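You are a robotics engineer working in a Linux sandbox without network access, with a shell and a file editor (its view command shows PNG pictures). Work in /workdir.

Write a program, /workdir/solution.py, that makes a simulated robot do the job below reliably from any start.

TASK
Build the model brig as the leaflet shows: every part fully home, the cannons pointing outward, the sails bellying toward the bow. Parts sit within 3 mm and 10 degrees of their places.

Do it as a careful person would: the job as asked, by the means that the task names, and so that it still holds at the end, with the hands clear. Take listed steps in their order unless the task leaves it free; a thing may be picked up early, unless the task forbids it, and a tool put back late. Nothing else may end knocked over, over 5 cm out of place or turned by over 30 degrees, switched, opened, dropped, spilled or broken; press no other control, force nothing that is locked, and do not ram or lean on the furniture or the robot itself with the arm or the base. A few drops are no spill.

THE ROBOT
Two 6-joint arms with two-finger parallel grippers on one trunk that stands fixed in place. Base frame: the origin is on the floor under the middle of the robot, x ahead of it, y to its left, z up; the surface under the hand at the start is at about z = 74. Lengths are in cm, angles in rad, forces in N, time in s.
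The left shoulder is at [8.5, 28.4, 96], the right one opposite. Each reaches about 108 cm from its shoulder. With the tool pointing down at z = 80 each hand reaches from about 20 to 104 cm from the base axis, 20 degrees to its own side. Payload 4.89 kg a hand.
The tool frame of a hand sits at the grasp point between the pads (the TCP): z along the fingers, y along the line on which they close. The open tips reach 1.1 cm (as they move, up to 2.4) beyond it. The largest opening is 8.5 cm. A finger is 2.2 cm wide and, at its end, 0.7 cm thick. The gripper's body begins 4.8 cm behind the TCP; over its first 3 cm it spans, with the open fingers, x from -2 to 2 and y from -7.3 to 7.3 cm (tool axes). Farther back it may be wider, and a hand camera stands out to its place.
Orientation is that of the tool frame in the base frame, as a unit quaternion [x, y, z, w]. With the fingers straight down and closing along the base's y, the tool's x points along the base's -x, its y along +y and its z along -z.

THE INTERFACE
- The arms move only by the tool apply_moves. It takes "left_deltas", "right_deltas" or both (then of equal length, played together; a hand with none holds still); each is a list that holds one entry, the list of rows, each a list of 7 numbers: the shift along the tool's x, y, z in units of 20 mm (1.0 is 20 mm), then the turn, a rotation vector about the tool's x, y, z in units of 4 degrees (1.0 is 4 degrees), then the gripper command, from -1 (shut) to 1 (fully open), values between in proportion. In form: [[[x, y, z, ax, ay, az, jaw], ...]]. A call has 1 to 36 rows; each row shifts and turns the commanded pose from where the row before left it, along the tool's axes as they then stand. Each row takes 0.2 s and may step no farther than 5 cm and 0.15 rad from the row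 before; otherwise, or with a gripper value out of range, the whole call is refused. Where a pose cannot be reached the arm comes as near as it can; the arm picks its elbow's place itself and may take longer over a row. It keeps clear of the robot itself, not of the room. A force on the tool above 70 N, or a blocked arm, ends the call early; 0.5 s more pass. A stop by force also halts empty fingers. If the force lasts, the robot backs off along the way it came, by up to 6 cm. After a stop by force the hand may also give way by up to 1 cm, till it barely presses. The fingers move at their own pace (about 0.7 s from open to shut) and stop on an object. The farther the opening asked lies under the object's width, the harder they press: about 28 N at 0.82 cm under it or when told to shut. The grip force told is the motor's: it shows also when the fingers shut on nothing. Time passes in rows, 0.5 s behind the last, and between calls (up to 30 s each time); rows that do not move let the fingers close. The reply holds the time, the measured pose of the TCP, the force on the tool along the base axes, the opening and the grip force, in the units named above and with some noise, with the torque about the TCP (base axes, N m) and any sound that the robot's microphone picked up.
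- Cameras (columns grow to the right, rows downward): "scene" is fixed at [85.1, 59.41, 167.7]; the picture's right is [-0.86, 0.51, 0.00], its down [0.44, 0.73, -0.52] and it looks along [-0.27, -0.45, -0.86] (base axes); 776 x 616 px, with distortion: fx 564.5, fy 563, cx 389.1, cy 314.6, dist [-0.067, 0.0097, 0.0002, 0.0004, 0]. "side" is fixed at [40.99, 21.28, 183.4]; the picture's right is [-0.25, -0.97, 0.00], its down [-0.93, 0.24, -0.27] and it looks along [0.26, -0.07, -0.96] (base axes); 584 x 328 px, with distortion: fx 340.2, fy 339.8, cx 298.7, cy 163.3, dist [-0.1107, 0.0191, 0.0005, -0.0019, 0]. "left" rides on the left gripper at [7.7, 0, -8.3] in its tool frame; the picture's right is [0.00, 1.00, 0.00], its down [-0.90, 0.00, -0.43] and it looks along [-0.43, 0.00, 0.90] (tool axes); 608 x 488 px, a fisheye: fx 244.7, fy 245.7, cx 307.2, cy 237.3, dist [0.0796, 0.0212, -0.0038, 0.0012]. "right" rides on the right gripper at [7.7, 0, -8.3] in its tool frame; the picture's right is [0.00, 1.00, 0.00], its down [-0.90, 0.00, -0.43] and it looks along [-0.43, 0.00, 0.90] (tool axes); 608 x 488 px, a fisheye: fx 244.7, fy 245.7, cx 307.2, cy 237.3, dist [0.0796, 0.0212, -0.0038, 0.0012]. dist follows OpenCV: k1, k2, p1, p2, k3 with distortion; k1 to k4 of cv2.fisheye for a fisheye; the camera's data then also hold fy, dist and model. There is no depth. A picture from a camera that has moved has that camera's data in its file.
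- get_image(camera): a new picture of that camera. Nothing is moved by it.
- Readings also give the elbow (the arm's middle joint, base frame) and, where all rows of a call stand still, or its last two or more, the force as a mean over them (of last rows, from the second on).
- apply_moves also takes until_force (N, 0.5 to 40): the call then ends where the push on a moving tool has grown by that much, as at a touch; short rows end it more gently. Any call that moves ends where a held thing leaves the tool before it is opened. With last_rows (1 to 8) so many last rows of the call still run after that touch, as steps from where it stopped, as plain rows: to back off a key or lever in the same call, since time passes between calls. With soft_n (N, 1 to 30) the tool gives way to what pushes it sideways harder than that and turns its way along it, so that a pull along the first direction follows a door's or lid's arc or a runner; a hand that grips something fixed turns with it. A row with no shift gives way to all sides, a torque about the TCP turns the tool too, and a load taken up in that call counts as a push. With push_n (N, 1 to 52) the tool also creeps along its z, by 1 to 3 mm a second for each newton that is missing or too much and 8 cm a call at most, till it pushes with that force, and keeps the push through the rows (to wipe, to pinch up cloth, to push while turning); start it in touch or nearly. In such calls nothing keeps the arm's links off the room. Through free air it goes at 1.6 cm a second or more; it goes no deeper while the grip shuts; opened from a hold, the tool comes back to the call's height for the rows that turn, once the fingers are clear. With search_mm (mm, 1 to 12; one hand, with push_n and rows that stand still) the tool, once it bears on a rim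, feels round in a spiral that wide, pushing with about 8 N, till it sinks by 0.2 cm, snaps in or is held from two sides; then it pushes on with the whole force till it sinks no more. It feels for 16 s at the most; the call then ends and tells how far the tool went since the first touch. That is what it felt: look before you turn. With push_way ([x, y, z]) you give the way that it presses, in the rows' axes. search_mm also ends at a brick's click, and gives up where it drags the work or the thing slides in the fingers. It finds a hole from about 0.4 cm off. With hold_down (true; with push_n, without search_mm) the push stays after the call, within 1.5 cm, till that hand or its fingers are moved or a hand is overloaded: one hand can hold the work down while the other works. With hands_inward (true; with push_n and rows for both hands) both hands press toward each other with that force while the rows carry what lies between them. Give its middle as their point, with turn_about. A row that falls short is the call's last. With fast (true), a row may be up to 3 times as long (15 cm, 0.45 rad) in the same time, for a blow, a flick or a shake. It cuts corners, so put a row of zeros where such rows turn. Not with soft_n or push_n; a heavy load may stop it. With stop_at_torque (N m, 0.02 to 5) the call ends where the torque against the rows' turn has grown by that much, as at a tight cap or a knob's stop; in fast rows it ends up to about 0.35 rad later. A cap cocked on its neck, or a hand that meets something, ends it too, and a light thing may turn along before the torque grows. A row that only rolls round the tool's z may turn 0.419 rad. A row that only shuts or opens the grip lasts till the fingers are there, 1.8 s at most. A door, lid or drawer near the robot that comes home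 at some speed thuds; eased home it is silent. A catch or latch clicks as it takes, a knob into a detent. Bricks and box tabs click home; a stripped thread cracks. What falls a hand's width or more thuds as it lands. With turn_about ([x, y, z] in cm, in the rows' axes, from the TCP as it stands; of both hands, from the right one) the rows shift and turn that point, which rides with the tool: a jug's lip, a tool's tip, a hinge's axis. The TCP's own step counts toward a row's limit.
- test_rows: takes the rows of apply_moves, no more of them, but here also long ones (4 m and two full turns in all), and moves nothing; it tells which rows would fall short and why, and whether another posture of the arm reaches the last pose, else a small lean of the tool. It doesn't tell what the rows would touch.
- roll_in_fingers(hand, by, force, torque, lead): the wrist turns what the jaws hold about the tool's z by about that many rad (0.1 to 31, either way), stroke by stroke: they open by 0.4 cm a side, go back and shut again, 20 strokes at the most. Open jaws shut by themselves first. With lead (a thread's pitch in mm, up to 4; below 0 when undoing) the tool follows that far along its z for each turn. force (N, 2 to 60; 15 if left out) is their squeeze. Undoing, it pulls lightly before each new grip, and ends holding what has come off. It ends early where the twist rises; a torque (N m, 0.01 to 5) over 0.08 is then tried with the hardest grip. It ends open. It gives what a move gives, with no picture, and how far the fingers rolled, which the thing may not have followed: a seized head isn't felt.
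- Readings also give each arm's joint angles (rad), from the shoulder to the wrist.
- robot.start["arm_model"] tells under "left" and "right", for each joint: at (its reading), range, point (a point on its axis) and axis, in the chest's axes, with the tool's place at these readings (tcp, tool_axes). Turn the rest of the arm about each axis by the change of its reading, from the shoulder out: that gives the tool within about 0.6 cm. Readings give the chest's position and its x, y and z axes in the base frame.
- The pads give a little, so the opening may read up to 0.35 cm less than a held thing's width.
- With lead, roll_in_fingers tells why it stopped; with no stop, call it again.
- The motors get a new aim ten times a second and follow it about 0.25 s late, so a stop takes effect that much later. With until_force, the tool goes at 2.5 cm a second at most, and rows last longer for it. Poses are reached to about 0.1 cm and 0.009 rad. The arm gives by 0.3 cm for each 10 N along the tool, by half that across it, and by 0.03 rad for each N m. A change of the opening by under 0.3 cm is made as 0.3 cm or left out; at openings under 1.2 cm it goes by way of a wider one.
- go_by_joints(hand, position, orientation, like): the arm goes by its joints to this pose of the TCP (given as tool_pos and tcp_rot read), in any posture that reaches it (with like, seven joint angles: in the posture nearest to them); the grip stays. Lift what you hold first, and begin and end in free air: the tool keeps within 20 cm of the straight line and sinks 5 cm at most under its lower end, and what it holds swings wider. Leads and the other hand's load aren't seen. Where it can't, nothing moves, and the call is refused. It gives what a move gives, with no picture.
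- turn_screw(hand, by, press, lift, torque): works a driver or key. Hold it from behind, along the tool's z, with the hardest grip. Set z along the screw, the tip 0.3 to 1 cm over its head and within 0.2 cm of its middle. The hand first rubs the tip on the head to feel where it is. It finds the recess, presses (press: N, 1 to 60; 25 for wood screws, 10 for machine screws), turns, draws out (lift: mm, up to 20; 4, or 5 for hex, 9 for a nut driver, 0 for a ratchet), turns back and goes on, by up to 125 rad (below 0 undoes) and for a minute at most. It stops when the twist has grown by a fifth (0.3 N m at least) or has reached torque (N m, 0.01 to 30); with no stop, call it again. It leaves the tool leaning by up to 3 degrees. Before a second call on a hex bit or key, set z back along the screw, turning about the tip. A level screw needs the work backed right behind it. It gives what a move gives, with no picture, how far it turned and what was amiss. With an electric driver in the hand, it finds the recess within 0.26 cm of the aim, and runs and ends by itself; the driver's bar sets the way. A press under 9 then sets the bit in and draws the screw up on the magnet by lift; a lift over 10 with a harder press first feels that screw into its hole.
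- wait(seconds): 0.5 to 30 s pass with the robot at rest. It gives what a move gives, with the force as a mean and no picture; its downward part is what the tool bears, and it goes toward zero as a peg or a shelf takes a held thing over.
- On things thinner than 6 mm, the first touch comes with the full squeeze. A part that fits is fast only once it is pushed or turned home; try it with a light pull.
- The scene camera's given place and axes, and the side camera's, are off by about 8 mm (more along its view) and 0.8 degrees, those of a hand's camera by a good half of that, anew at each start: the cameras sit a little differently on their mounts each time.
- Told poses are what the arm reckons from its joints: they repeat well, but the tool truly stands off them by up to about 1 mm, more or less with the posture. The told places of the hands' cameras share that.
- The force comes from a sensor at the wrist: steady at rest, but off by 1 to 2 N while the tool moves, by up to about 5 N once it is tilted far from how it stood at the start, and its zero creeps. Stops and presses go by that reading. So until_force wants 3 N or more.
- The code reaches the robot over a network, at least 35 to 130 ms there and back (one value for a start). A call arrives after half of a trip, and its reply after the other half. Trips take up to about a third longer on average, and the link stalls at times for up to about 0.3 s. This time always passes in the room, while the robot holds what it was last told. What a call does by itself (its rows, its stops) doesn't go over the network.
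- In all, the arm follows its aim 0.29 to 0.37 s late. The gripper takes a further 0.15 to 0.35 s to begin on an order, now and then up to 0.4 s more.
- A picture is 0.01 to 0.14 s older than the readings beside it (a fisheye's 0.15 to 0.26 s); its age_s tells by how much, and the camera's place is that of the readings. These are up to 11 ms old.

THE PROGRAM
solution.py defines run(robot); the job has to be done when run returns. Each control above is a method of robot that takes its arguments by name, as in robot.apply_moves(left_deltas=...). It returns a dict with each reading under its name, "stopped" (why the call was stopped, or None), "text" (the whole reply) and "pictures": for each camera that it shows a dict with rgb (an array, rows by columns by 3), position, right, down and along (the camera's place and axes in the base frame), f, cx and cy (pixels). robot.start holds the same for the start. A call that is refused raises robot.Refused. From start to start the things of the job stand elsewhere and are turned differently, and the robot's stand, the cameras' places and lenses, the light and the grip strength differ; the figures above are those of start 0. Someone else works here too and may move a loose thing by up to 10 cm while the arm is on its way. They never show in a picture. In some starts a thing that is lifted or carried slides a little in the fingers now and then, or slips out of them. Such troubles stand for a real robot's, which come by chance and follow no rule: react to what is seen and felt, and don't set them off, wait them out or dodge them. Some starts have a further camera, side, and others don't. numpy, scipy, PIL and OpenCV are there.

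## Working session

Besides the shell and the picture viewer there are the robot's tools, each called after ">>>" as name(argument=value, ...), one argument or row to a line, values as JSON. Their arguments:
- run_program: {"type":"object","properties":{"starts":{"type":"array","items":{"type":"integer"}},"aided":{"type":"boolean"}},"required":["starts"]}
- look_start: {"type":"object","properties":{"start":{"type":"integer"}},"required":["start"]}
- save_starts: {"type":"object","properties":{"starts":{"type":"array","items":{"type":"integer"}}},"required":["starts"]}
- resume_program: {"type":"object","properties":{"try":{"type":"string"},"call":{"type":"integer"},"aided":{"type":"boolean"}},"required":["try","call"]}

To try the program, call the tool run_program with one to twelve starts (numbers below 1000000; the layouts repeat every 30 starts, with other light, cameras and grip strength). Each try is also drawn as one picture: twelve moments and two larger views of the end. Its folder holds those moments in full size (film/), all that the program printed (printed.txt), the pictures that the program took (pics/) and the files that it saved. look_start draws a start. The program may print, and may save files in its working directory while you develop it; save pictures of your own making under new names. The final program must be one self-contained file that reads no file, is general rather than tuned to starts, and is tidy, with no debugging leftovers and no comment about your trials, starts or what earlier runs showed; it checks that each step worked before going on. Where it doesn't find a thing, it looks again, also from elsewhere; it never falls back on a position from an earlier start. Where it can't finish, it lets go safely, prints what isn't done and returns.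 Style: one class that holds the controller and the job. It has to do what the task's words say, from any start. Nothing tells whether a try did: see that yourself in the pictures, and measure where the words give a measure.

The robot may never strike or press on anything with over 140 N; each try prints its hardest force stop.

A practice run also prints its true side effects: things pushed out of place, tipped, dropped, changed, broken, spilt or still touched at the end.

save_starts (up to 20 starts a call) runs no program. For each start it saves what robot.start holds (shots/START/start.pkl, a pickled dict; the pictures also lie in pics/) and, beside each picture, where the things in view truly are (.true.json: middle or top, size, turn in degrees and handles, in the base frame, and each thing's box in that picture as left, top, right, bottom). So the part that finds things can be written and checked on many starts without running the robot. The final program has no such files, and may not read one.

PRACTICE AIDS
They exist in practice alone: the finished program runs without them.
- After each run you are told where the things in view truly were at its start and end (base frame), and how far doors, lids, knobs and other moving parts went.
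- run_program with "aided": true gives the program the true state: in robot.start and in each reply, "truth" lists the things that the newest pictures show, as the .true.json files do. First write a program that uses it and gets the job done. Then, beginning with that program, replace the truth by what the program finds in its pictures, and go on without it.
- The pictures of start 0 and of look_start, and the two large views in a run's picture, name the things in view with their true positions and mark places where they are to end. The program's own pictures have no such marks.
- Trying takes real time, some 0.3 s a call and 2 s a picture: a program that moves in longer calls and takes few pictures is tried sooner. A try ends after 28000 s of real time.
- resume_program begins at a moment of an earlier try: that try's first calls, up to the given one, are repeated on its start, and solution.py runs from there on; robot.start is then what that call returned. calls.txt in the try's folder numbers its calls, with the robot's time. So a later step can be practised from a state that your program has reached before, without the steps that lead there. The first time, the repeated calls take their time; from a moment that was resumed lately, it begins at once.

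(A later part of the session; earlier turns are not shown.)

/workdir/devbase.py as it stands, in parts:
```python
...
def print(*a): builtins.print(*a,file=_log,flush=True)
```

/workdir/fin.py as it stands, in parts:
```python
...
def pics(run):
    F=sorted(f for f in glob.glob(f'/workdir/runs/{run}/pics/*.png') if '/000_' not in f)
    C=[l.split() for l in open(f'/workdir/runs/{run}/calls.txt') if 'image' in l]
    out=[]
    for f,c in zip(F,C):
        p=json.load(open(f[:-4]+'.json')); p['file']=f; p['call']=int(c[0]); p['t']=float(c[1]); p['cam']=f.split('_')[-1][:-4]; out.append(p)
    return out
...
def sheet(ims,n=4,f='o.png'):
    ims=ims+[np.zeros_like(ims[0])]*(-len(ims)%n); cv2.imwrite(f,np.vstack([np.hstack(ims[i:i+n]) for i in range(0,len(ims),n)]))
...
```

```bash
cd /workdir && sed -n 1668,2017p solution.py
```

```text
    def plan_stroke(self, thing, start, shift):
        """A hand and its first pose for a stroke of the shut fingers along the bench that meets this part alone."""
        for lean, toward, yaw in itertools.product((0, 25, 45), range(0, 360, 45), range(-135, 181, 45)):
            tool = spin(Z, toward) @ spin(Y, lean) @ spin(Z, yaw - toward) @ DOWN
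            tool[:3, 3] = *start[:2], self.floor(start) + 0.3 + 0.02 * lean
            tool = tool @ pose(-tip_of(0) * Z)
            checks = [(tool @ pose(-back * Z), []) for back in (0, 1.5, 3, 6)]
            checks += [(nudged(tool, third / 3 * shift), [thing]) for third in (1, 2, 3)]
            for hand in HANDS * (lean > 0 or toward == 0):
                if all(self.room(hand, p, 0, skip=skip) > 0.15 for p, skip in checks):
                    return Record(hand=hand, tool=tool, start=start, shift=shift)
        return None

    def plan_push(self, thing):
        """A stroke that pushes a part toward the open; None if there is none."""
        cloud, centre = carry(thing.place, thing.shape.cloud), carry(thing.place, thing.rest.centre)
        shifts = [shift for run in self.slides(thing) for shift in run[4::5]]
        for shift in sorted(shifts, key=lambda shift: -self.clearance(thing, shift)):
            way = unit(shift)
            line = cloud[abs((cloud - centre) @ np.cross(Z, way)) < 1.4]
            start = centre + (((line - centre) @ way).min() - 1.6) * way
            untried = all(norm(start - other) > 0.7 for other in self.pushed_from)
            plan = untried and self.plan_stroke(thing, start, shift + way)
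            if plan:
                return plan
        return None

    def next_move(self, seats):
        """The best plan toward filling one of these seats, with what lies on the ship first; None if there is none."""
        parts = self.loose(seats[0].kind)
        for part in parts:
            part.pull = self.way_out(part)
        plans = list(filter(None, [self.plan_relay(part, seats) for part in parts if is_aloft(part)]))
        # The hand can bring a fallen sail to the aft mast only, so the fore mast is rigged first.
        seats = seats[:1] if seats[0].kind.stand else seats
        plans = plans or list(filter(None, [self.plan_seating(part, part.place, seats, GOOD_GRIP) for part in parts]))
        if plans:
            return min(plans, key=lambda plan: plan.cost)
        detours = itertools.chain((self.plan_relay(part, seats) for part in parts), map(self.plan_clearing, parts))
        return next(filter(None, detours), None)

    # ---- handling a part

    def approach(self, plan):
        """Goes to just above a part. Tells whether it and its neighbours still lie as they did."""
        thing, was = plan.thing, plan.thing.place
        if not self.travel(plan.hand, was @ plan.tool @ pose(-6 * Z), plan.opening):
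            return False
        view = self.snap(plan.hand)
        gone = self.forget_gone([view])
        if gone:
            self.rescan(gone[0].place[:3, 3], gone[0].kind)
            return False
        others = self.solids(thing)
        place, share = fit_part(thing, [view], others)
        if share > 0.25 and not thing.upright:
            place = fit_part(thing, [view] + thing.views, others)[0]
        thing.sure = share > 0.25 and norm(place[:3, 3] - was[:3, 3]) < 0.8 and angle_between(place, was) < 12
        thing.sure &= all(fit_part(other, [view], others)[1] < share + 0.03 for other in look_alikes(thing))
        if thing.sure:
            self.relocate(thing, place)
        return thing.sure

    def grasp(self, plan):
        """Takes up a part from just above it. Tells whether it is in the hand."""
        thing, hand = plan.thing, plan.hand
        tool, thing.sure = thing.place @ plan.tool, False
        above = tool @ pose(-3 * Z)
        descent = between(self.tool(hand), above, 0.5) + between(above, tool, 0.5) + [tool]
        if self.follow(hand, descent, until_force=8) and norm(self.tool(hand)[:3, 3] - tool[:3, 3]) < 0.4:
            self.set_jaw(hand, 0)
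            if abs(self.width(hand) - plan.width + 0.1) < 0.4:
                grip, meant = inverse(self.tool(hand)) @ thing.place, inverse(plan.tool)
                grip = swing(grip[:3, :3] @ meant[1, :3], Y) @ pose(-tip_of(plan.width) * Z) @ grip
                thing.grip = pose((0, meant[1, 3] - grip[1, 3], tip_of(plan.width))) @ grip
                thing.width, self.load[hand] = self.width(hand), thing
                self.remove(thing)
                if plan.pull.any():
                    self.move(hand, nudged(self.tool(hand), plan.pull + 0.2 * Z), 0.5, until_force=8)
                self.move(hand, nudged(self.tool(hand), max(thing.kind.depth + 0.8, 2) * Z), 0.6)
                return True
            self.set_jaw(hand, plan.opening)
        self.move(hand, self.tool(hand) @ pose(-6 * Z))
        return False

    def draw_in(self, hand):
        """Brings a load that is near the table's edge inward while it is still low, as far as the way is clear."""
        tool, load = self.tool(hand), self.load[hand]
        short = EDGE_BERTH - MAT_HALF[0] - carry(inverse(self.mat) @ tool @ load.grip, load.rest.centre)[0]
        need = min(self.room(hand, tool, load.width, load) - 0.1, 1.0)

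        def clear_run(way):
            poses = (nudged(tool, far * way) for far in np.arange(1, short, 0.5))
            return list(itertools.takewhile(lambda p: self.room(hand, p, load.width, load) > need, poses))

        ways = [self.mat[:3, :3] @ (1, aside, slope) for aside in np.linspace(-1.6, 1.6, 9) for slope in (0, 0.5, 1.2)]
        longest = max(map(clear_run, sorted(ways, key=norm)), key=len)
        if longest and self.holds(hand):
            self.move(hand, longest[-1], 1.5)

    def holds(self, hand):
        """Whether the hand's load is still between its fingers as it was."""
        return abs(self.width(hand) - self.load[hand].width) < 0.25

    def is_empty(self, hand):
        """Whether the fingers shut on nothing."""
        self.set_jaw(hand, 0)
        return self.width(hand) < 0.15

    def refit_load(self, hand, view, below):
        """Fits the held part to the hand's picture; it may have tipped, or slid as far as there is room below it."""
        thing, tool, fits = self.load[hand], self.tool(hand), []
        pads = carry(tool, 1.5 * Z)
        slips = np.array(list(itertools.product(range(-1, 2), range(-1, 8), range(-4, 5))))
        for slip in slips[(abs(slips) @ (1, 0.7, 1) <= 5) & (slips[:, 1] <= max(round(below / 0.3), 0))]:
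            aside, down, tip = slip * (0.25, 0.3, np.radians(4))
            guess = nudged(tool @ thing.grip, aside * tool[:3, 0] - down * Z, tip * tool[:3, 1], pads)
            stiffness = springs((0.1, 0.04, 0.1 if down else 0.02), (0.4, 2 if tip else 1, 1), tool)
            place, share = fit_edges(thing.shape, guess, [view], stiffness, self.solids(), pads)
            fits.append(Record(place=place, merit=share - 0.07 * any(slip) - 0.04 * np.count_nonzero(slip)))
        thing.grip = inverse(tool) @ max(fits, key=lambda fit: fit.merit).place

    def allow_for_slide(self, hand, far):
        """Takes the held part to have slid down so far, which to the hand's camera looks like a shift aside."""
        thing, tool = self.load[hand], self.tool(hand)
        x, y, z = unit(tool[:3, :3] @ (carry(thing.grip, thing.shape.middle) - CAMERA))
        thing.grip = inverse(tool) @ nudged(tool @ thing.grip, -far * np.array([x * z, y * z, 1]))

    def sight_seat(self, seat, view, hand):
        """Where this hand's picture shows a seat, by the deck or by the mast under it; None if it does not."""
        load, hull = self.load[hand], self.hull.place
        others = self.solids(self.hull, *[other.part for other in seat.under])
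        others.append((load.shape, self.tool(hand) @ load.grip))
        if not seat.under:
            return self.seat_place(seat) if self.sight_deck(view, self.seat_place(seat)[:3, 3], others) else None
        rig, fits = make_shape(pieces_on(seat.under), 0.3), []
        for shift in 0.2 * np.array([0 * X, X, -X, Y, -Y]):
            place, share = fit_edges(rig, nudged(hull, shift), [view], springs((0.2, 0.2, 0.02), [0.02] * 3), others,
                                     reaches=(5, 3, 2, 1.5))
            fits.append(Record(place=place, merit=share - 0.3 * norm(shift)))
        best = max(fits, key=lambda fit: fit.merit)
        return best.place @ seat.offset if best.merit > 0.3 else None

    def settle_at(self, hand, goal, up):
        """Comes down on a pose exactly; small steps stick, so a miss is made good from higher up."""
        self.move(hand, goal, 0.5)
        for _ in range(2):
            miss = goal[:3, 3] - self.tool(hand)[:3, 3]
            if norm(miss - (miss @ up) * up) < 0.04 and angle_between(self.tool(hand), goal) < 0.4:
                break
            above = nudged(goal, up)
            self.follow(hand, [above, above] + between(above, goal, 0.5) + [goal])

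    def press(self, hand, way, force, **options):
        tool = self.tool(hand)
        self.follow(hand, [tool, tool], push_n=force, push_way=[float(v) for v in way @ tool[:3, :3]], **options)

    def push_home(self, hand, place, search):
        """Lowers the held part into a seat by touch and pushes it home. Tells whether it went in."""
        thing, up = self.load[hand], place[:3, 2]
        foot, engaged = thing.shape.corners[thing.shape.corners[:, 2] == 0], 0.2 + thing.kind.depth / 3

        def gap():
            return carry(inverse(place) @ self.tool(hand) @ thing.grip, foot)[:, 2].max()

        self.move(hand, nudged(self.tool(hand), -(gap() + 0.5) * up), 0.1 + thing.kind.depth / 20, until_force=6)
        if gap() > thing.kind.depth + 0.15:
            self.allow_for_slide(hand, gap() - thing.kind.depth - 0.05)
        if gap() > 0.2 and self.holds(hand):
            self.press(hand, -up, 12, search_mm=search)
        for force in (15, 30):
            if not self.holds(hand):
                break
            self.press(hand, -up, force)
            self.press(hand, -up, 2)
            self.refit_load(hand, self.snap(hand), gap())
            if not 0.12 < gap() < engaged:
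                break
        return self.holds(hand) and -1 < gap() < engaged

    def insert(self, plan):
        """Sets the held part into its seat, feeling wider at each attempt. Tells whether it is home."""
        thing, hand, depth = plan.thing, plan.hand, plan.seat.kind.depth
        hover = depth + (2.3 if thing.shape.corners[:, 2].max() > 5 else 1.6)

        def tool_at(place, height):
            return place @ pose(height * Z) @ plan.variant @ inverse(thing.grip)

        for attempt, search in enumerate((3, 5, 5, 7)):
            above = tool_at(self.seat_place(plan.seat), hover + attempt)
            if not (self.holds(hand) and self.travel(hand, above) and self.holds(hand)):
                break
            view = self.snap(hand)
            self.refit_load(hand, view, hover - depth)
            place = self.sight_seat(plan.seat, view, hand)
            if attempt == 0 and (place is None or norm((place - self.seat_place(plan.seat))[:3, 3]) > 0.35):
                self.refind_ship(hand)
                continue
            place = self.seat_place(plan.seat) if place is None else place
            self.settle_at(hand, tool_at(place, depth + 0.4), place[:3, 2])
            if self.push_home(hand, place, search):
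                return True
            self.move(hand, nudged(self.tool(hand), (tool_at(place, hover) - self.tool(hand))[2, 3] * Z), 0.5)
        return False

    def release(self, hand, place, opening):
        """Lets the held part go, where it stands at this place, and draws the hand away."""
        thing, self.load[hand] = self.load[hand], None
        thing.place = place
        self.add(thing)
        self.set_jaw(hand, opening)
        self.move(hand, self.tool(hand) @ pose(-6 * Z), 1.5)

    def set_down(self, hand, place, opening):
        """Lays the held part down at a place, or puts it back on its stand there, by touch."""
        thing = self.load[hand]
        depth = thing.kind.depth if thing.rest.stand and place is thing.place else 0
        hovers = [nudged(place, (depth + height) * Z) @ inverse(thing.grip) for height in (1.5, 7)]
        if any(not self.is_empty(hand) and self.travel(hand, hover) for hover in hovers) and self.holds(hand):
            self.refit_load(hand, self.snap(hand), 1.5)
            self.settle_at(hand, nudged(place, (depth + 1) * Z) @ inverse(thing.grip), Z)
            if depth:
                self.push_home(hand, place, 5)
        if not self.is_empty(hand):
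            corners = carry(self.tool(hand) @ thing.grip, thing.shape.corners)
            self.move(hand, nudged(self.tool(hand), (TABLE_TOP - 0.5 - corners[:, 2].min()) * Z), 0.2, until_force=4)
            self.release(hand, self.tool(hand) @ thing.grip, max(opening, self.width(hand) + 0.5))

    def push_free(self, thing):
        """Pushes a part that the fingers do not get hold of toward the open. Tells whether it could."""
        plan = not thing.rest.stand and not is_aloft(thing) and self.plan_push(thing)
        if not plan or not self.travel(plan.hand, plan.tool @ pose(-6 * Z), 0):
            return False
        self.pushed_from.append(plan.start)
        if self.move(plan.hand, plan.tool, 0.5, until_force=6):
            self.move(plan.hand, nudged(plan.tool, plan.shift), 0.5, until_force=8)
            self.relocate(thing, nudged(thing.place, 0.8 * (self.tool(plan.hand) - plan.tool)[:3, 3]))
        self.move(plan.hand, self.tool(plan.hand) @ pose(-6 * Z))
        thing.sure = False
        return True

    def shows(self, thing, views, bar=0.0):
        """How far above this bar a fitted part shows, the right way round, in these pictures or else in closer ones."""
        def margin(views):
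            right, wrong = (clarity(thing.shape, thing.place @ spin(Z, turn), views, self.solids(thing))
                            for turn in (0, 180))
            return max(right - bar, 0) if right > wrong - 0.6 else 0

        return margin(views) or margin(self.look_round(carry(thing.place, thing.shape.middle), 20, 25))

    def pat_down(self, hand, thing):
        """Presses on a part in a pocket with the shut fingertips. Tells whether its top is where it should be."""
        height = next(width for axis, width, *_ in thing.kind.faces if axis is Z)
        tool = swing(self.tool(hand)[:3, 2], -Z) @ self.tool(hand)
        tool[:3, 3] = carry(thing.place, (height + tip_of(0)) * Z)
        self.set_jaw(hand, 0)
        for turn in (0, 90, -90, 180):
            top = tool @ spin(Z, turn)
            if self.room(hand, top, 0, skip=[thing]) > 0.2 and self.travel(hand, nudged(top, 1.2 * Z)):
                self.move(hand, nudged(top, -0.6 * Z), 0.12, until_force=8)
                proud = (self.tool(hand) - top)[2, 3]
                self.move(hand, nudged(top, 4 * Z))
                return abs(proud) < 0.22
        return True

    def carry_out(self, plan):
        """Takes a part to its seat, or to where it is laid down on the way. Tells whether that worked."""
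        thing, hand = plan.thing, plan.hand
        if not self.approach(plan) or not self.grasp(plan):
            return False
        self.draw_in(hand)
        if plan.seat and self.insert(plan):
            dragged = (self.tool(hand) @ thing.grip - self.seat_place(plan.seat))[:3, 3] * (1, 1, 0)
            if norm(dragged) > 0.5:
                self.shift_ship(pose(dragged))
            self.release(hand, self.seat_place(plan.seat), plan.release)
            thing.clarity = self.shows(thing, [self.snap(hand)])
            if not thing.clarity:
                self.remove(thing)
                self.rescan(thing.place[:3, 3], thing.kind)
            elif thing.kind.depth > 1 or self.pat_down(hand, thing):
                thing.loose, plan.seat.part = False, thing
            return not thing.loose
        self.set_down(hand, *((thing.place, plan.opening) if plan.seat else (plan.goal, plan.release)))
        if self.load[hand]:
            self.load[hand], lost = None, self.tool(hand)[:3, 3]
            self.set_jaw(hand, 4)
            self.rescan(lost, thing.kind)
            self.search(thing.kind)
        return not plan.seat and norm((thing.place - plan.goal)[:3, 3]) < 3

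    # ---- the build

    def fill(self, seats):
        """Carries out one step of the leaflet. Tells whether all its seats are filled."""
        kind, second_looks = seats[0].kind, 1
        for _ in range(14 + 4 * len(seats)):
            free = [seat for seat in seats if seat.part is None]
            if not free:
                break
            for _ in range(2):
                if not self.loose(kind):
                    self.search(kind)
                for thing in self.loose(kind):
                    if not thing.sure:
                        self.examine(thing)
            plan = self.next_move(free)
            if plan:
                tried = plan.hand, plan.thing.place @ plan.tool
                kind.failed = [] if self.carry_out(plan) else kind.failed + [tried]
                if len(kind.failed) % 4 == 3 and any(thing is plan.thing for thing in self.loose()):
                    self.push_free(plan.thing)
            elif kind.failed:
                kind.failed, kind.dead_ends = [], []
            elif not any(map(self.push_free, self.loose(kind))):
                if not (second_looks and self.loose(kind)):
                    break
                second_looks -= 1
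                for thing in self.loose(kind):
                    thing.sure = False
        return all(seat.part for seat in seats)

    def inspect(self):
        """Looks the ship over from the top down; a seat whose part does not show is empty. Tells whether none is."""
        views, borne = self.look_round(carry(self.hull.place, 8 * Z), 30, 30), set()
        for seat in self.seats[::-1]:
            if id(seat) in borne or self.shows(seat.part, views, seat.part.clarity / 3):
                borne.update(map(id, seat.under))
            else:
                self.remove(seat.part)
                seat.part = None
        return all(seat.part for seat in self.seats)

    def build(self):
        try:
            for _ in range(2 if self.survey() else 0):
                if not all(map(self.fill, self.steps)) or self.inspect():
                    break
        except self.robot.Refused as refusal:
            print('The robot refused a move:', refusal)
        for hand in HANDS:
            if self.load[hand]:
                self.set_down(hand, self.load[hand].place, 0)
            self.park(hand)
        undone = [seat.kind.name for seat in self.seats if seat.part is None]
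        print('Not fitted: ' + ', '.join(undone) if undone else 'The brig is built.')


def run(robot):
    BrigBuilder(robot).build()
```

```bash
cd /workdir && cat > allpics.py <<'E'
from fin import *
P=pics(sys.argv[1]); a,b=int(sys.argv[2]),int(sys.argv[3]); ims=[]
for i,p in list(enumerate(P))[a:b]:
    im=cv2.resize(cv2.imread(p['file'])[60:400,137:477],(200,200),interpolation=cv2.INTER_AREA); cv2.putText(im,f"{i} c{p['call']} {p['t']:.0f}s {p['cam'][0]}",(3,14),0,0.5,(0,255,255),1); ims.append(im)
sheet(ims,10,sys.argv[4]); print(len(P))
E
python3 allpics.py 048_start203 18 78 o1.png; python3 allpics.py 048_start203 78 140 o2.png
```

```text
138
138
```

View /workdir/o1.png

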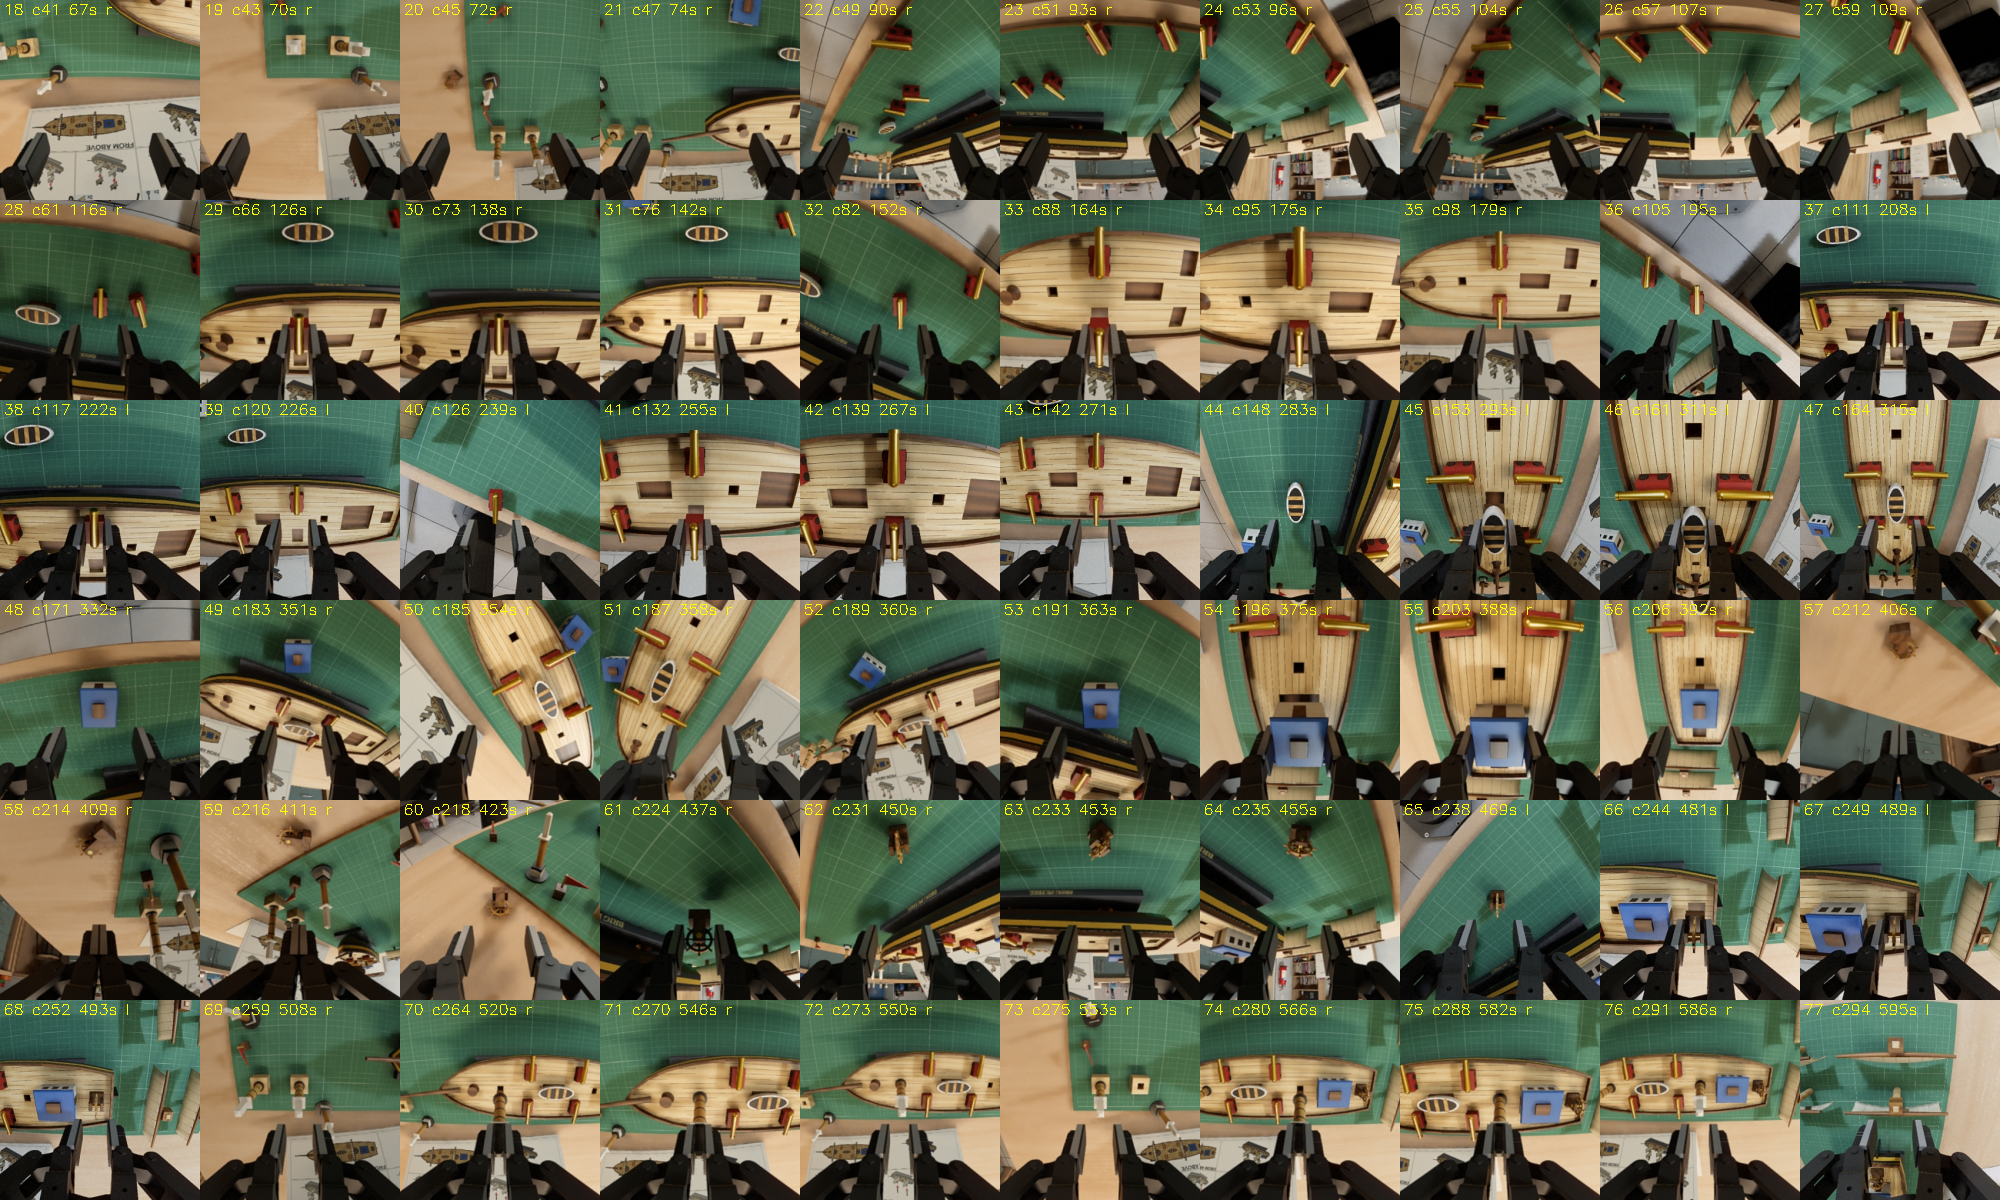

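View /workdir/o2.png

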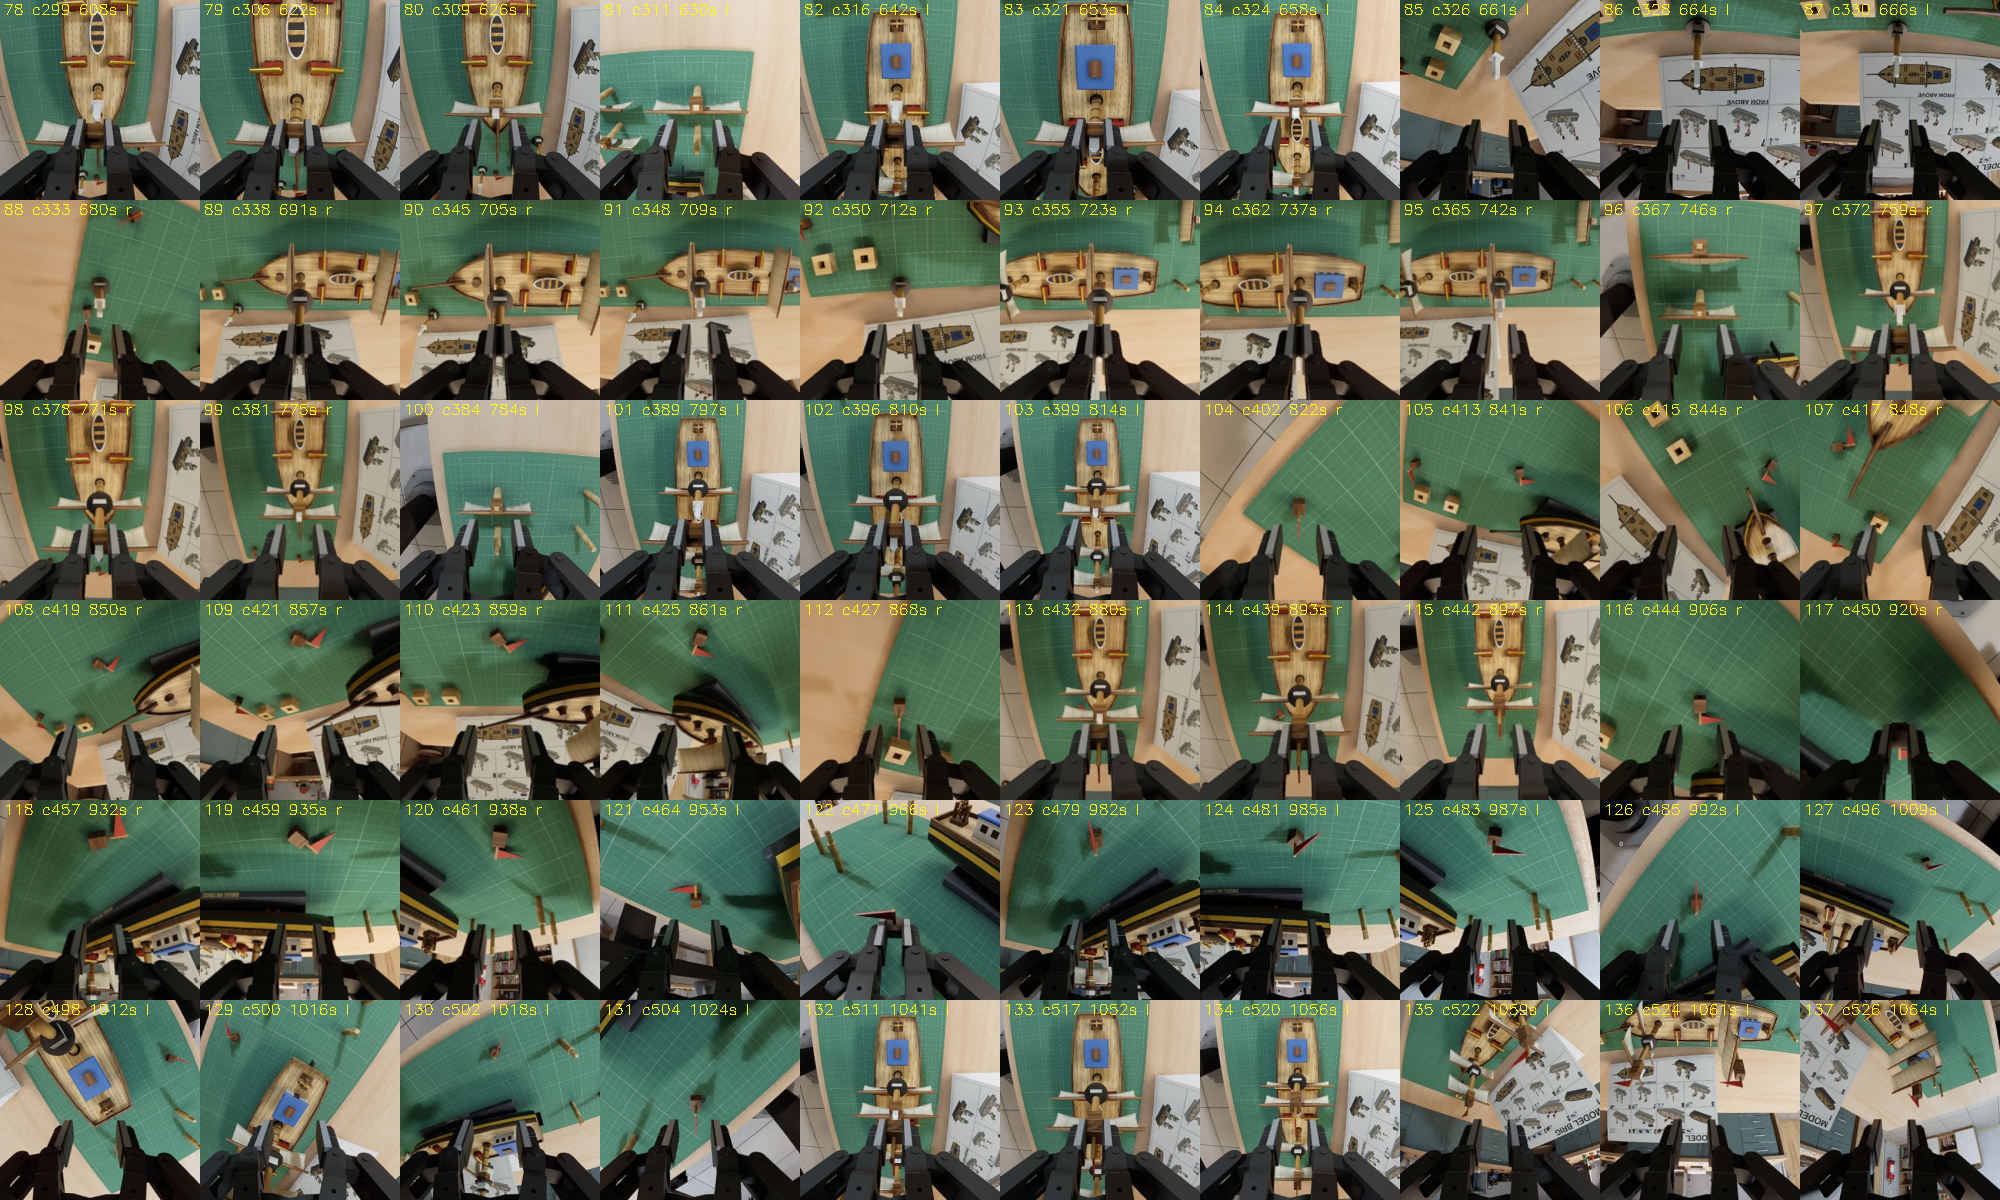

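```bash
cd /workdir && sed -n 1453,1530p solution.py; cat > drops.py <<'E'
from fin import *
rows=[]
for d in sorted(glob.glob('runs/04[678]_start*')):
    run=os.path.basename(d); P=pics(run); found=[]
    yaw=[np.degrees(np.arctan2(p['right'][1],p['right'][0]))-90 for p in P]
    for i in range(20,len(P)-3):
        A=[np.array(p['along']) for p in P[i:i+4]]
        calls=[p['call'] for p in P[i-1:i+4]]
        d_=np.diff(calls)
        if (d_[1:]<=3).all() and d_[0]>=6 and len({p['cam'] for p in P[i:i+4]})==1 and d_[1]==2:
            found.append((i,int(d_[0]),[int((y+180)%360-180) for y in yaw[i:i+4]]))
    print(run,len(P),found)
E
python3 drops.py
```

```text
    def pictures(self, point, stances, past=()):
        """Pictures about a point from these stances (offset, distance, yaw, tilt), by the nearer hand if it can."""
        for hand in sorted(HANDS, key=lambda hand: norm(self.tool(hand)[:3, 3] - point)):
            views = list(filter(None, [self.look(hand, point + offset, *stance, past) for offset, *stance in stances]))
            if len(views) > 1:
                break
        return views

    def look_round(self, point, away, tilt, past=()):
        """Pictures of a spot from three sides."""
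        return self.pictures(point, [(0, away, yaw, tilt) for yaw in (-55, 0, 55)], past)

    def examine(self, thing):
        """Looks closely at a part whose lie is in doubt, and finds it anew."""
        centre = carry(thing.place, thing.rest.centre)
        views = self.look_round(centre, 12 + 1.5 * thing.shape.radius, 33, self.solids(thing))
        self.remove(thing)
        found = self.discover(views, bench_ground(self.mat, centre, 7), thing.kind)
        for other in found:
            other.sure = True
        if not any(other.kind is thing.kind for other in found):
            self.rescan(centre, thing.kind)

    def rescan(self, point, kind):
        """Looks afresh at everything about a spot, where a part of this kind may have got to."""
        point = np.array([*point[:2], MAT_TOP])
        stances = [((-4, -4, 0), 26, 25, 15), ((9, -8, 0), 26, 60, 0),
                   ((9, 8, 0), 26, -60, 0), ((-4, 4, 0), 26, -25, 15)]
        with self.keeping_high(kind):
            views = self.pictures(point, stances)
        self.forget_gone(views)
        self.discover(views, bench_ground(self.mat, point, 17), kind)

    def search(self, kind):
        """Looks for a part of this kind all over the bench, ever wider, and closely along the ship."""
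        for spread, yaw in ((1.0, 0), (1.3, 45), (0.8, -45)):
            if self.lacks(kind):
                views = self.sweep(spread, yaw, kind)
                self.forget_gone(views)
                for thing in self.loose():
                    if spread > 1 and (not thing.sure or kind.alike and thing.kind.alike):
                        self.remove(thing)
                self.discover(views, bench_ground(self.mat, self.mat[:3, 3], MAT_HALF + 20))
            for x in (-9, 9, 28, -28):
                if self.lacks(kind):
                    self.rescan(carry(self.hull.place, spread * x * X), kind)

    def shift_ship(self, change):
        for thing in [self.hull] + [seat.part for seat in self.seats if seat.part]:
            self.relocate(thing, change @ thing.place)

    def sight_deck(self, view, at, others):
        """Corrects the ship's pose by the pockets' rims about a point. Tells whether they were there."""
        stiffness, moved = springs((0.2, 0.2, 0.01), (0.02, 0.02, 0.5)), np.zeros(6)
        for reach in (6, 3, 2, 1.5):
            hull = nudged(self.hull.place, moved[:3], moved[3:], at)
            rims, gain, miss, clear = measure_rims(view, hull, reach, others)
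            weights = 1 / (1 + (norm(rims - at) / 7) ** 2)
            moved += solve_robustly(np.c_[gain, np.cross(rims - at, gain)], miss, clear * weights, stiffness, moved,
                                    0.3 * reach)
        share = (weights * clear * (abs(miss) < 1)).sum() / (weights.sum() + 3)
        if share > 0.25:
            self.shift_ship(nudged(np.eye(4), moved[:3], moved[3:], at))
        return share > 0.25

    def refind_ship(self, hand):
        """Finds the ship anew, as far as it is built, when it is not where it was."""
        was = self.hull.place
        views = list(filter(None, [self.look(hand, was[:3, 3], 32, yaw, 10) for yaw in (-40, 40)]))
        ship = make_shape(hull_pieces() + pieces_on(seat for seat in self.seats if seat.part), 0.8)
        rough, stiffness = find_hull(views, was)[0], springs((1, 1, 0.002), (0.002, 0.002, 3))
        fits = [fit_edges(ship, start, views, stiffness, reaches=(8, 8, 6, 4, 3, 2, 1.5))
                for start in [was] + [nudged(rough, 0.5 * way) for way in (X, -X, Y, -Y)]]
        place, share = max(fits, key=lambda fit: fit[1])
        if share > 0.25:
            self.shift_ship(place @ inverse(was))

    # ---- choosing a grip
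046_start181 110 [(43, 7, [-55, 0, 54, -88])]
046_start182 107 [(48, 6, [-54, 0, 55, 54])]
046_start183 115 [(39, 9, [-55, 0, 54, 0]), (48, 8, [-55, 0, 54, 45]), (55, 6, [-55, 0, 55, -113])]
046_start184 111 [(85, 7, [-55, 0, 54, 4])]
046_start185 112 [(47, 6, [-55, 0, 54, -10]), (54, 6, [-55, 0, 54, -104])]
046_start186 114 [(26, 6, [-55, 0, 54, 69])]
046_start187 115 [(39, 7, [-54, 0, 54, 88]), (48, 8, [-54, 0, 55, 0])]
046_start188 105 [(52, 6, [-54, 0, 54, -27])]
046_start189 120 [(39, 9, [-55, 0, 55, 89]), (47, 6, [-55, 0, 55, 6])]
046_start190 122 [(49, 6, [-54, 0, 55, 30]), (56, 6, [-54, 0, 55, -152])]
047_start191 102 [(45, 6, [-54, 0, 54, -32])]
047_start192 107 [(44, 6, [-55, 0, 55, -100]), (51, 6, [-55, 0, 54, -156])]
047_start193 109 [(35, 9, [-54, 0, 55, 0]), (44, 9, [-55, 0, 54, -89]), (59, 7, [-54, 0, 54, 63])]
047_start194 120 [(27, 6, [-55, 0, 55, 97]), (39, 10, [-55, 0, 54, 19]), (54, 6, [-54, 0, 55, 17]), (105, 9, [-55, 0, 54, 136])]
047_start195 105 []
047_start196 119 [(35, 11, [25, 59, -59, -25]), (45, 7, [-54, 0, 54, 44]), (52, 6, [-54, 0, 55, -104]), (59, 6, [-55, 0, 54, -120])]
047_start197 115 [(39, 7, [-55, 0, 54, -45])]
047_start198 103 [(45, 6, [-55, 0, 55, -102])]
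047_start199 108 [(42, 6, [-55, 0, 55, -1]), (47, 7, [-55, 0, 55, 0]), (58, 6, [-55, 0, 55, -44])]
047_start200 121 [(48, 6, [-55, 0, 54, -110]), (55, 6, [-54, 0, 55, -22]), (87, 7, [-55, 0, 54, -53])]
048_start201 112 [(44, 10, [-54, 0, 54, -86]), (55, 6, [-55, 0, 54, -67])]
048_start202 107 [(36, 7, [-54, 0, 54, -135]), (47, 6, [-55, 0, 54, 14])]
048_start203 138 [(49, 12, [25, 59, -60, -25]), (57, 6, [-54, 0, 54, -44]), (105, 11, [24, 59, -60, -24]), (123, 8, [-55, 0, 54, -46]), (127, 11, [25, 59, -60, -24])]
048_start204 106 [(35, 11, [25, 60, -60, -25]), (48, 6, [-55, 0, 54, -85])]
048_start205 101 [(39, 9, [-54, 0, 54, -90])]
048_start206 105 [(49, 7, [-55, 0, 54, 2])]
048_start207 104 [(36, 9, [-54, 0, 54, 133])]
048_start208 108 []
048_start209 99 []
048_start210 131 [(30, 6, [-55, 0, 54, 24]), (47, 7, [-55, 0, 54, 89]), (62, 6, [-54, 0, 54, -73]), (78, 10, [25, 60, -60, -25]), (91, 9, [-54, 0, 54, -136])]
```

```bash
cd /workdir && cat > drops.py <<'E'
from fin import *
ims=[]
for d in sorted(glob.glob('runs/04[678]_start*')):
    run=os.path.basename(d); P=pics(run)
    yaw=[(np.degrees(np.arctan2(p['right'][1],p['right'][0]))+90)%360-180 for p in P]
    for i in range(20,len(P)-3):
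        y=np.array(yaw[i:i+4])
        hit=sum(any(abs(y-t)<2) for t in (25,60,-60,-25))
        if abs(y[0]-25)<2 and hit>=3 or (abs(y[0]-60)<2 and abs(yaw[i-1]-25)>2 and hit>=3):
            print(run,'rescan at',i,'gap',P[i]['call']-P[i-1]['call'])
            for j in (i-2,i-1,i,i+3,i+4,i+5):
                p=P[j]; im=cv2.resize(cv2.imread(p['file'])[60:400,137:477],(260,260),interpolation=cv2.INTER_AREA)
                cv2.putText(im,f"{run[-3:]} {j} c{p['call']} {p['t']:.0f}s",(3,14),0,0.5,(0,255,255),1); ims.append(im)
        if abs(y[0]+40)<2 and abs(y[1]-40)<2: print(run,'refind ship at',i)
sheet(ims,6)
E
python3 drops.py
```

```text
047_start196 rescan at 35 gap 11
048_start201 rescan at 36 gap 3
048_start203 rescan at 49 gap 12
048_start203 rescan at 105 gap 11
048_start203 rescan at 127 gap 11
048_start204 rescan at 35 gap 11
048_start210 rescan at 33 gap 3
048_start210 rescan at 78 gap 10
```

View /workdir/o.png

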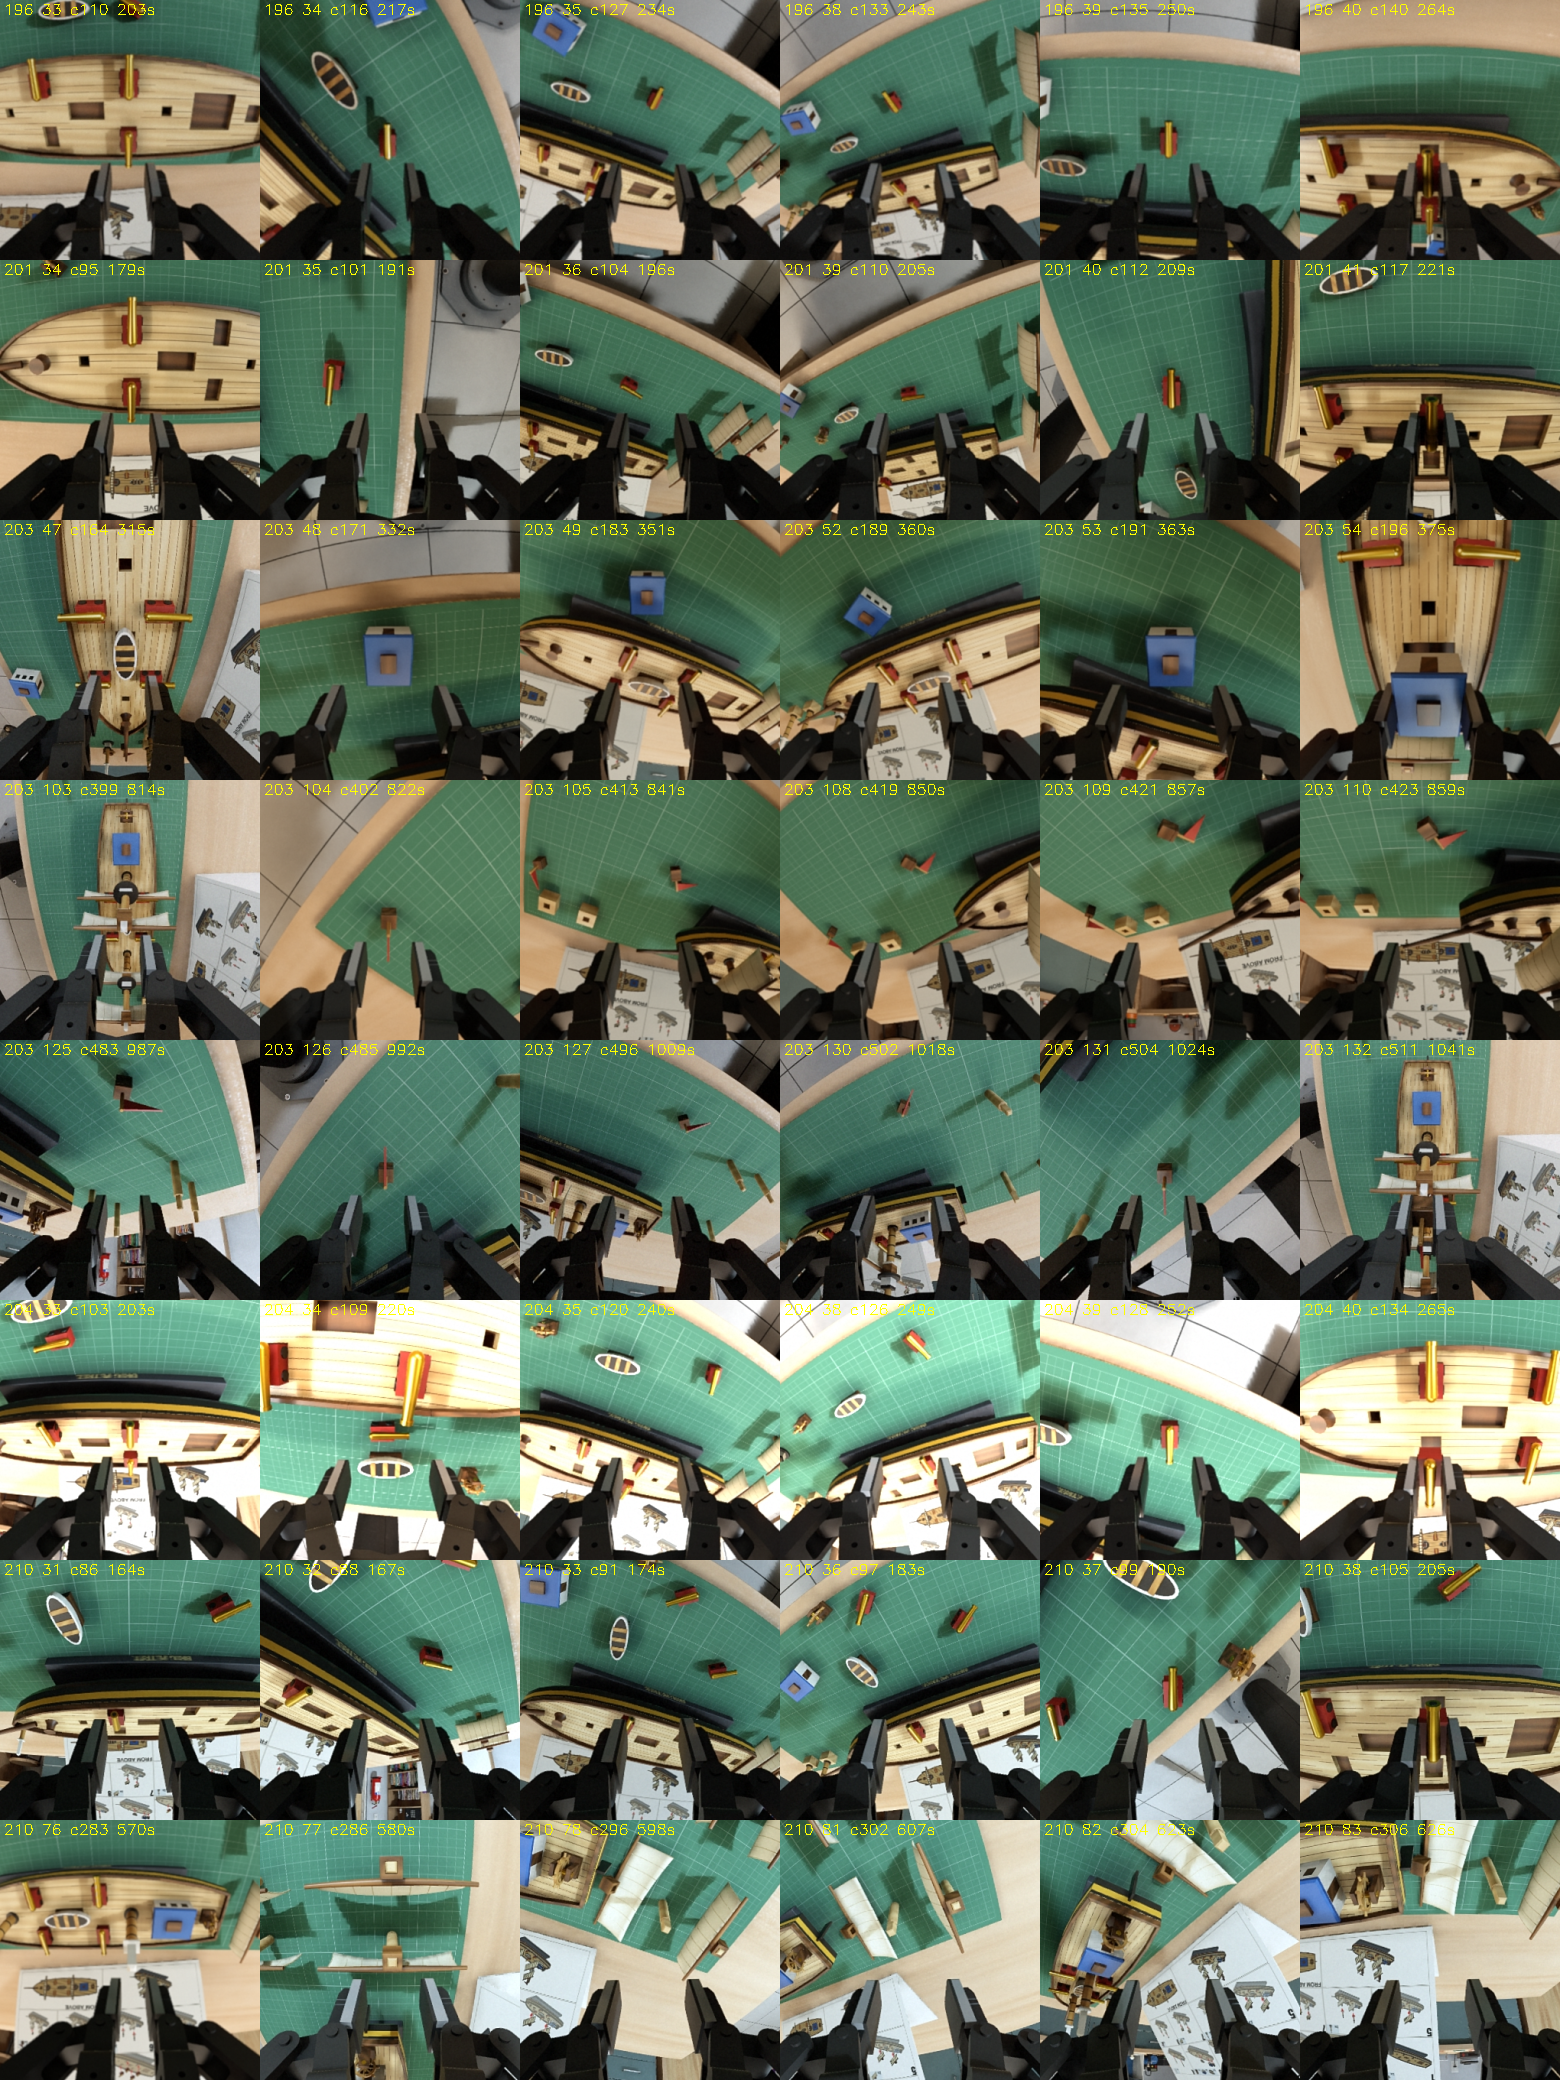

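```bash
cd /workdir && for d in runs/04[678]_start*; do cmp -s solution.py $d/solution.py && echo same || echo "differs $d"; done | sort | uniq -c; sed -n 1,22p solution.py; grep -n -i "open(\|imread\|imwrite\|truth\|pickle\|print(" solution.py
```

```text
     30 same
"""Builds the model brig of the leaflet with a two-armed robot.

Every part has a shape model. The hand cameras find the parts by fitting these models to their
pictures, a planner picks the hand and the grip that suit both the part and its seat, and the
part is eased into the seat by touch. Lengths are in cm, poses are 4 x 4 matrices.
"""
import contextlib
import functools
import itertools
from types import SimpleNamespace as Record

import cv2
import numpy as np
from scipy.spatial import ConvexHull, KDTree
from scipy.spatial.transform import Rotation

cv2.setNumThreads(1)
X, Y, Z = np.eye(3)
HANDS = ('left', 'right')


# ---------------------------------------------------------------------------------- poses
2007:            print('The robot refused a move:', refusal)
2013:        print('Not fitted: ' + ', '.join(undone) if undone else 'The brig is built.')
```

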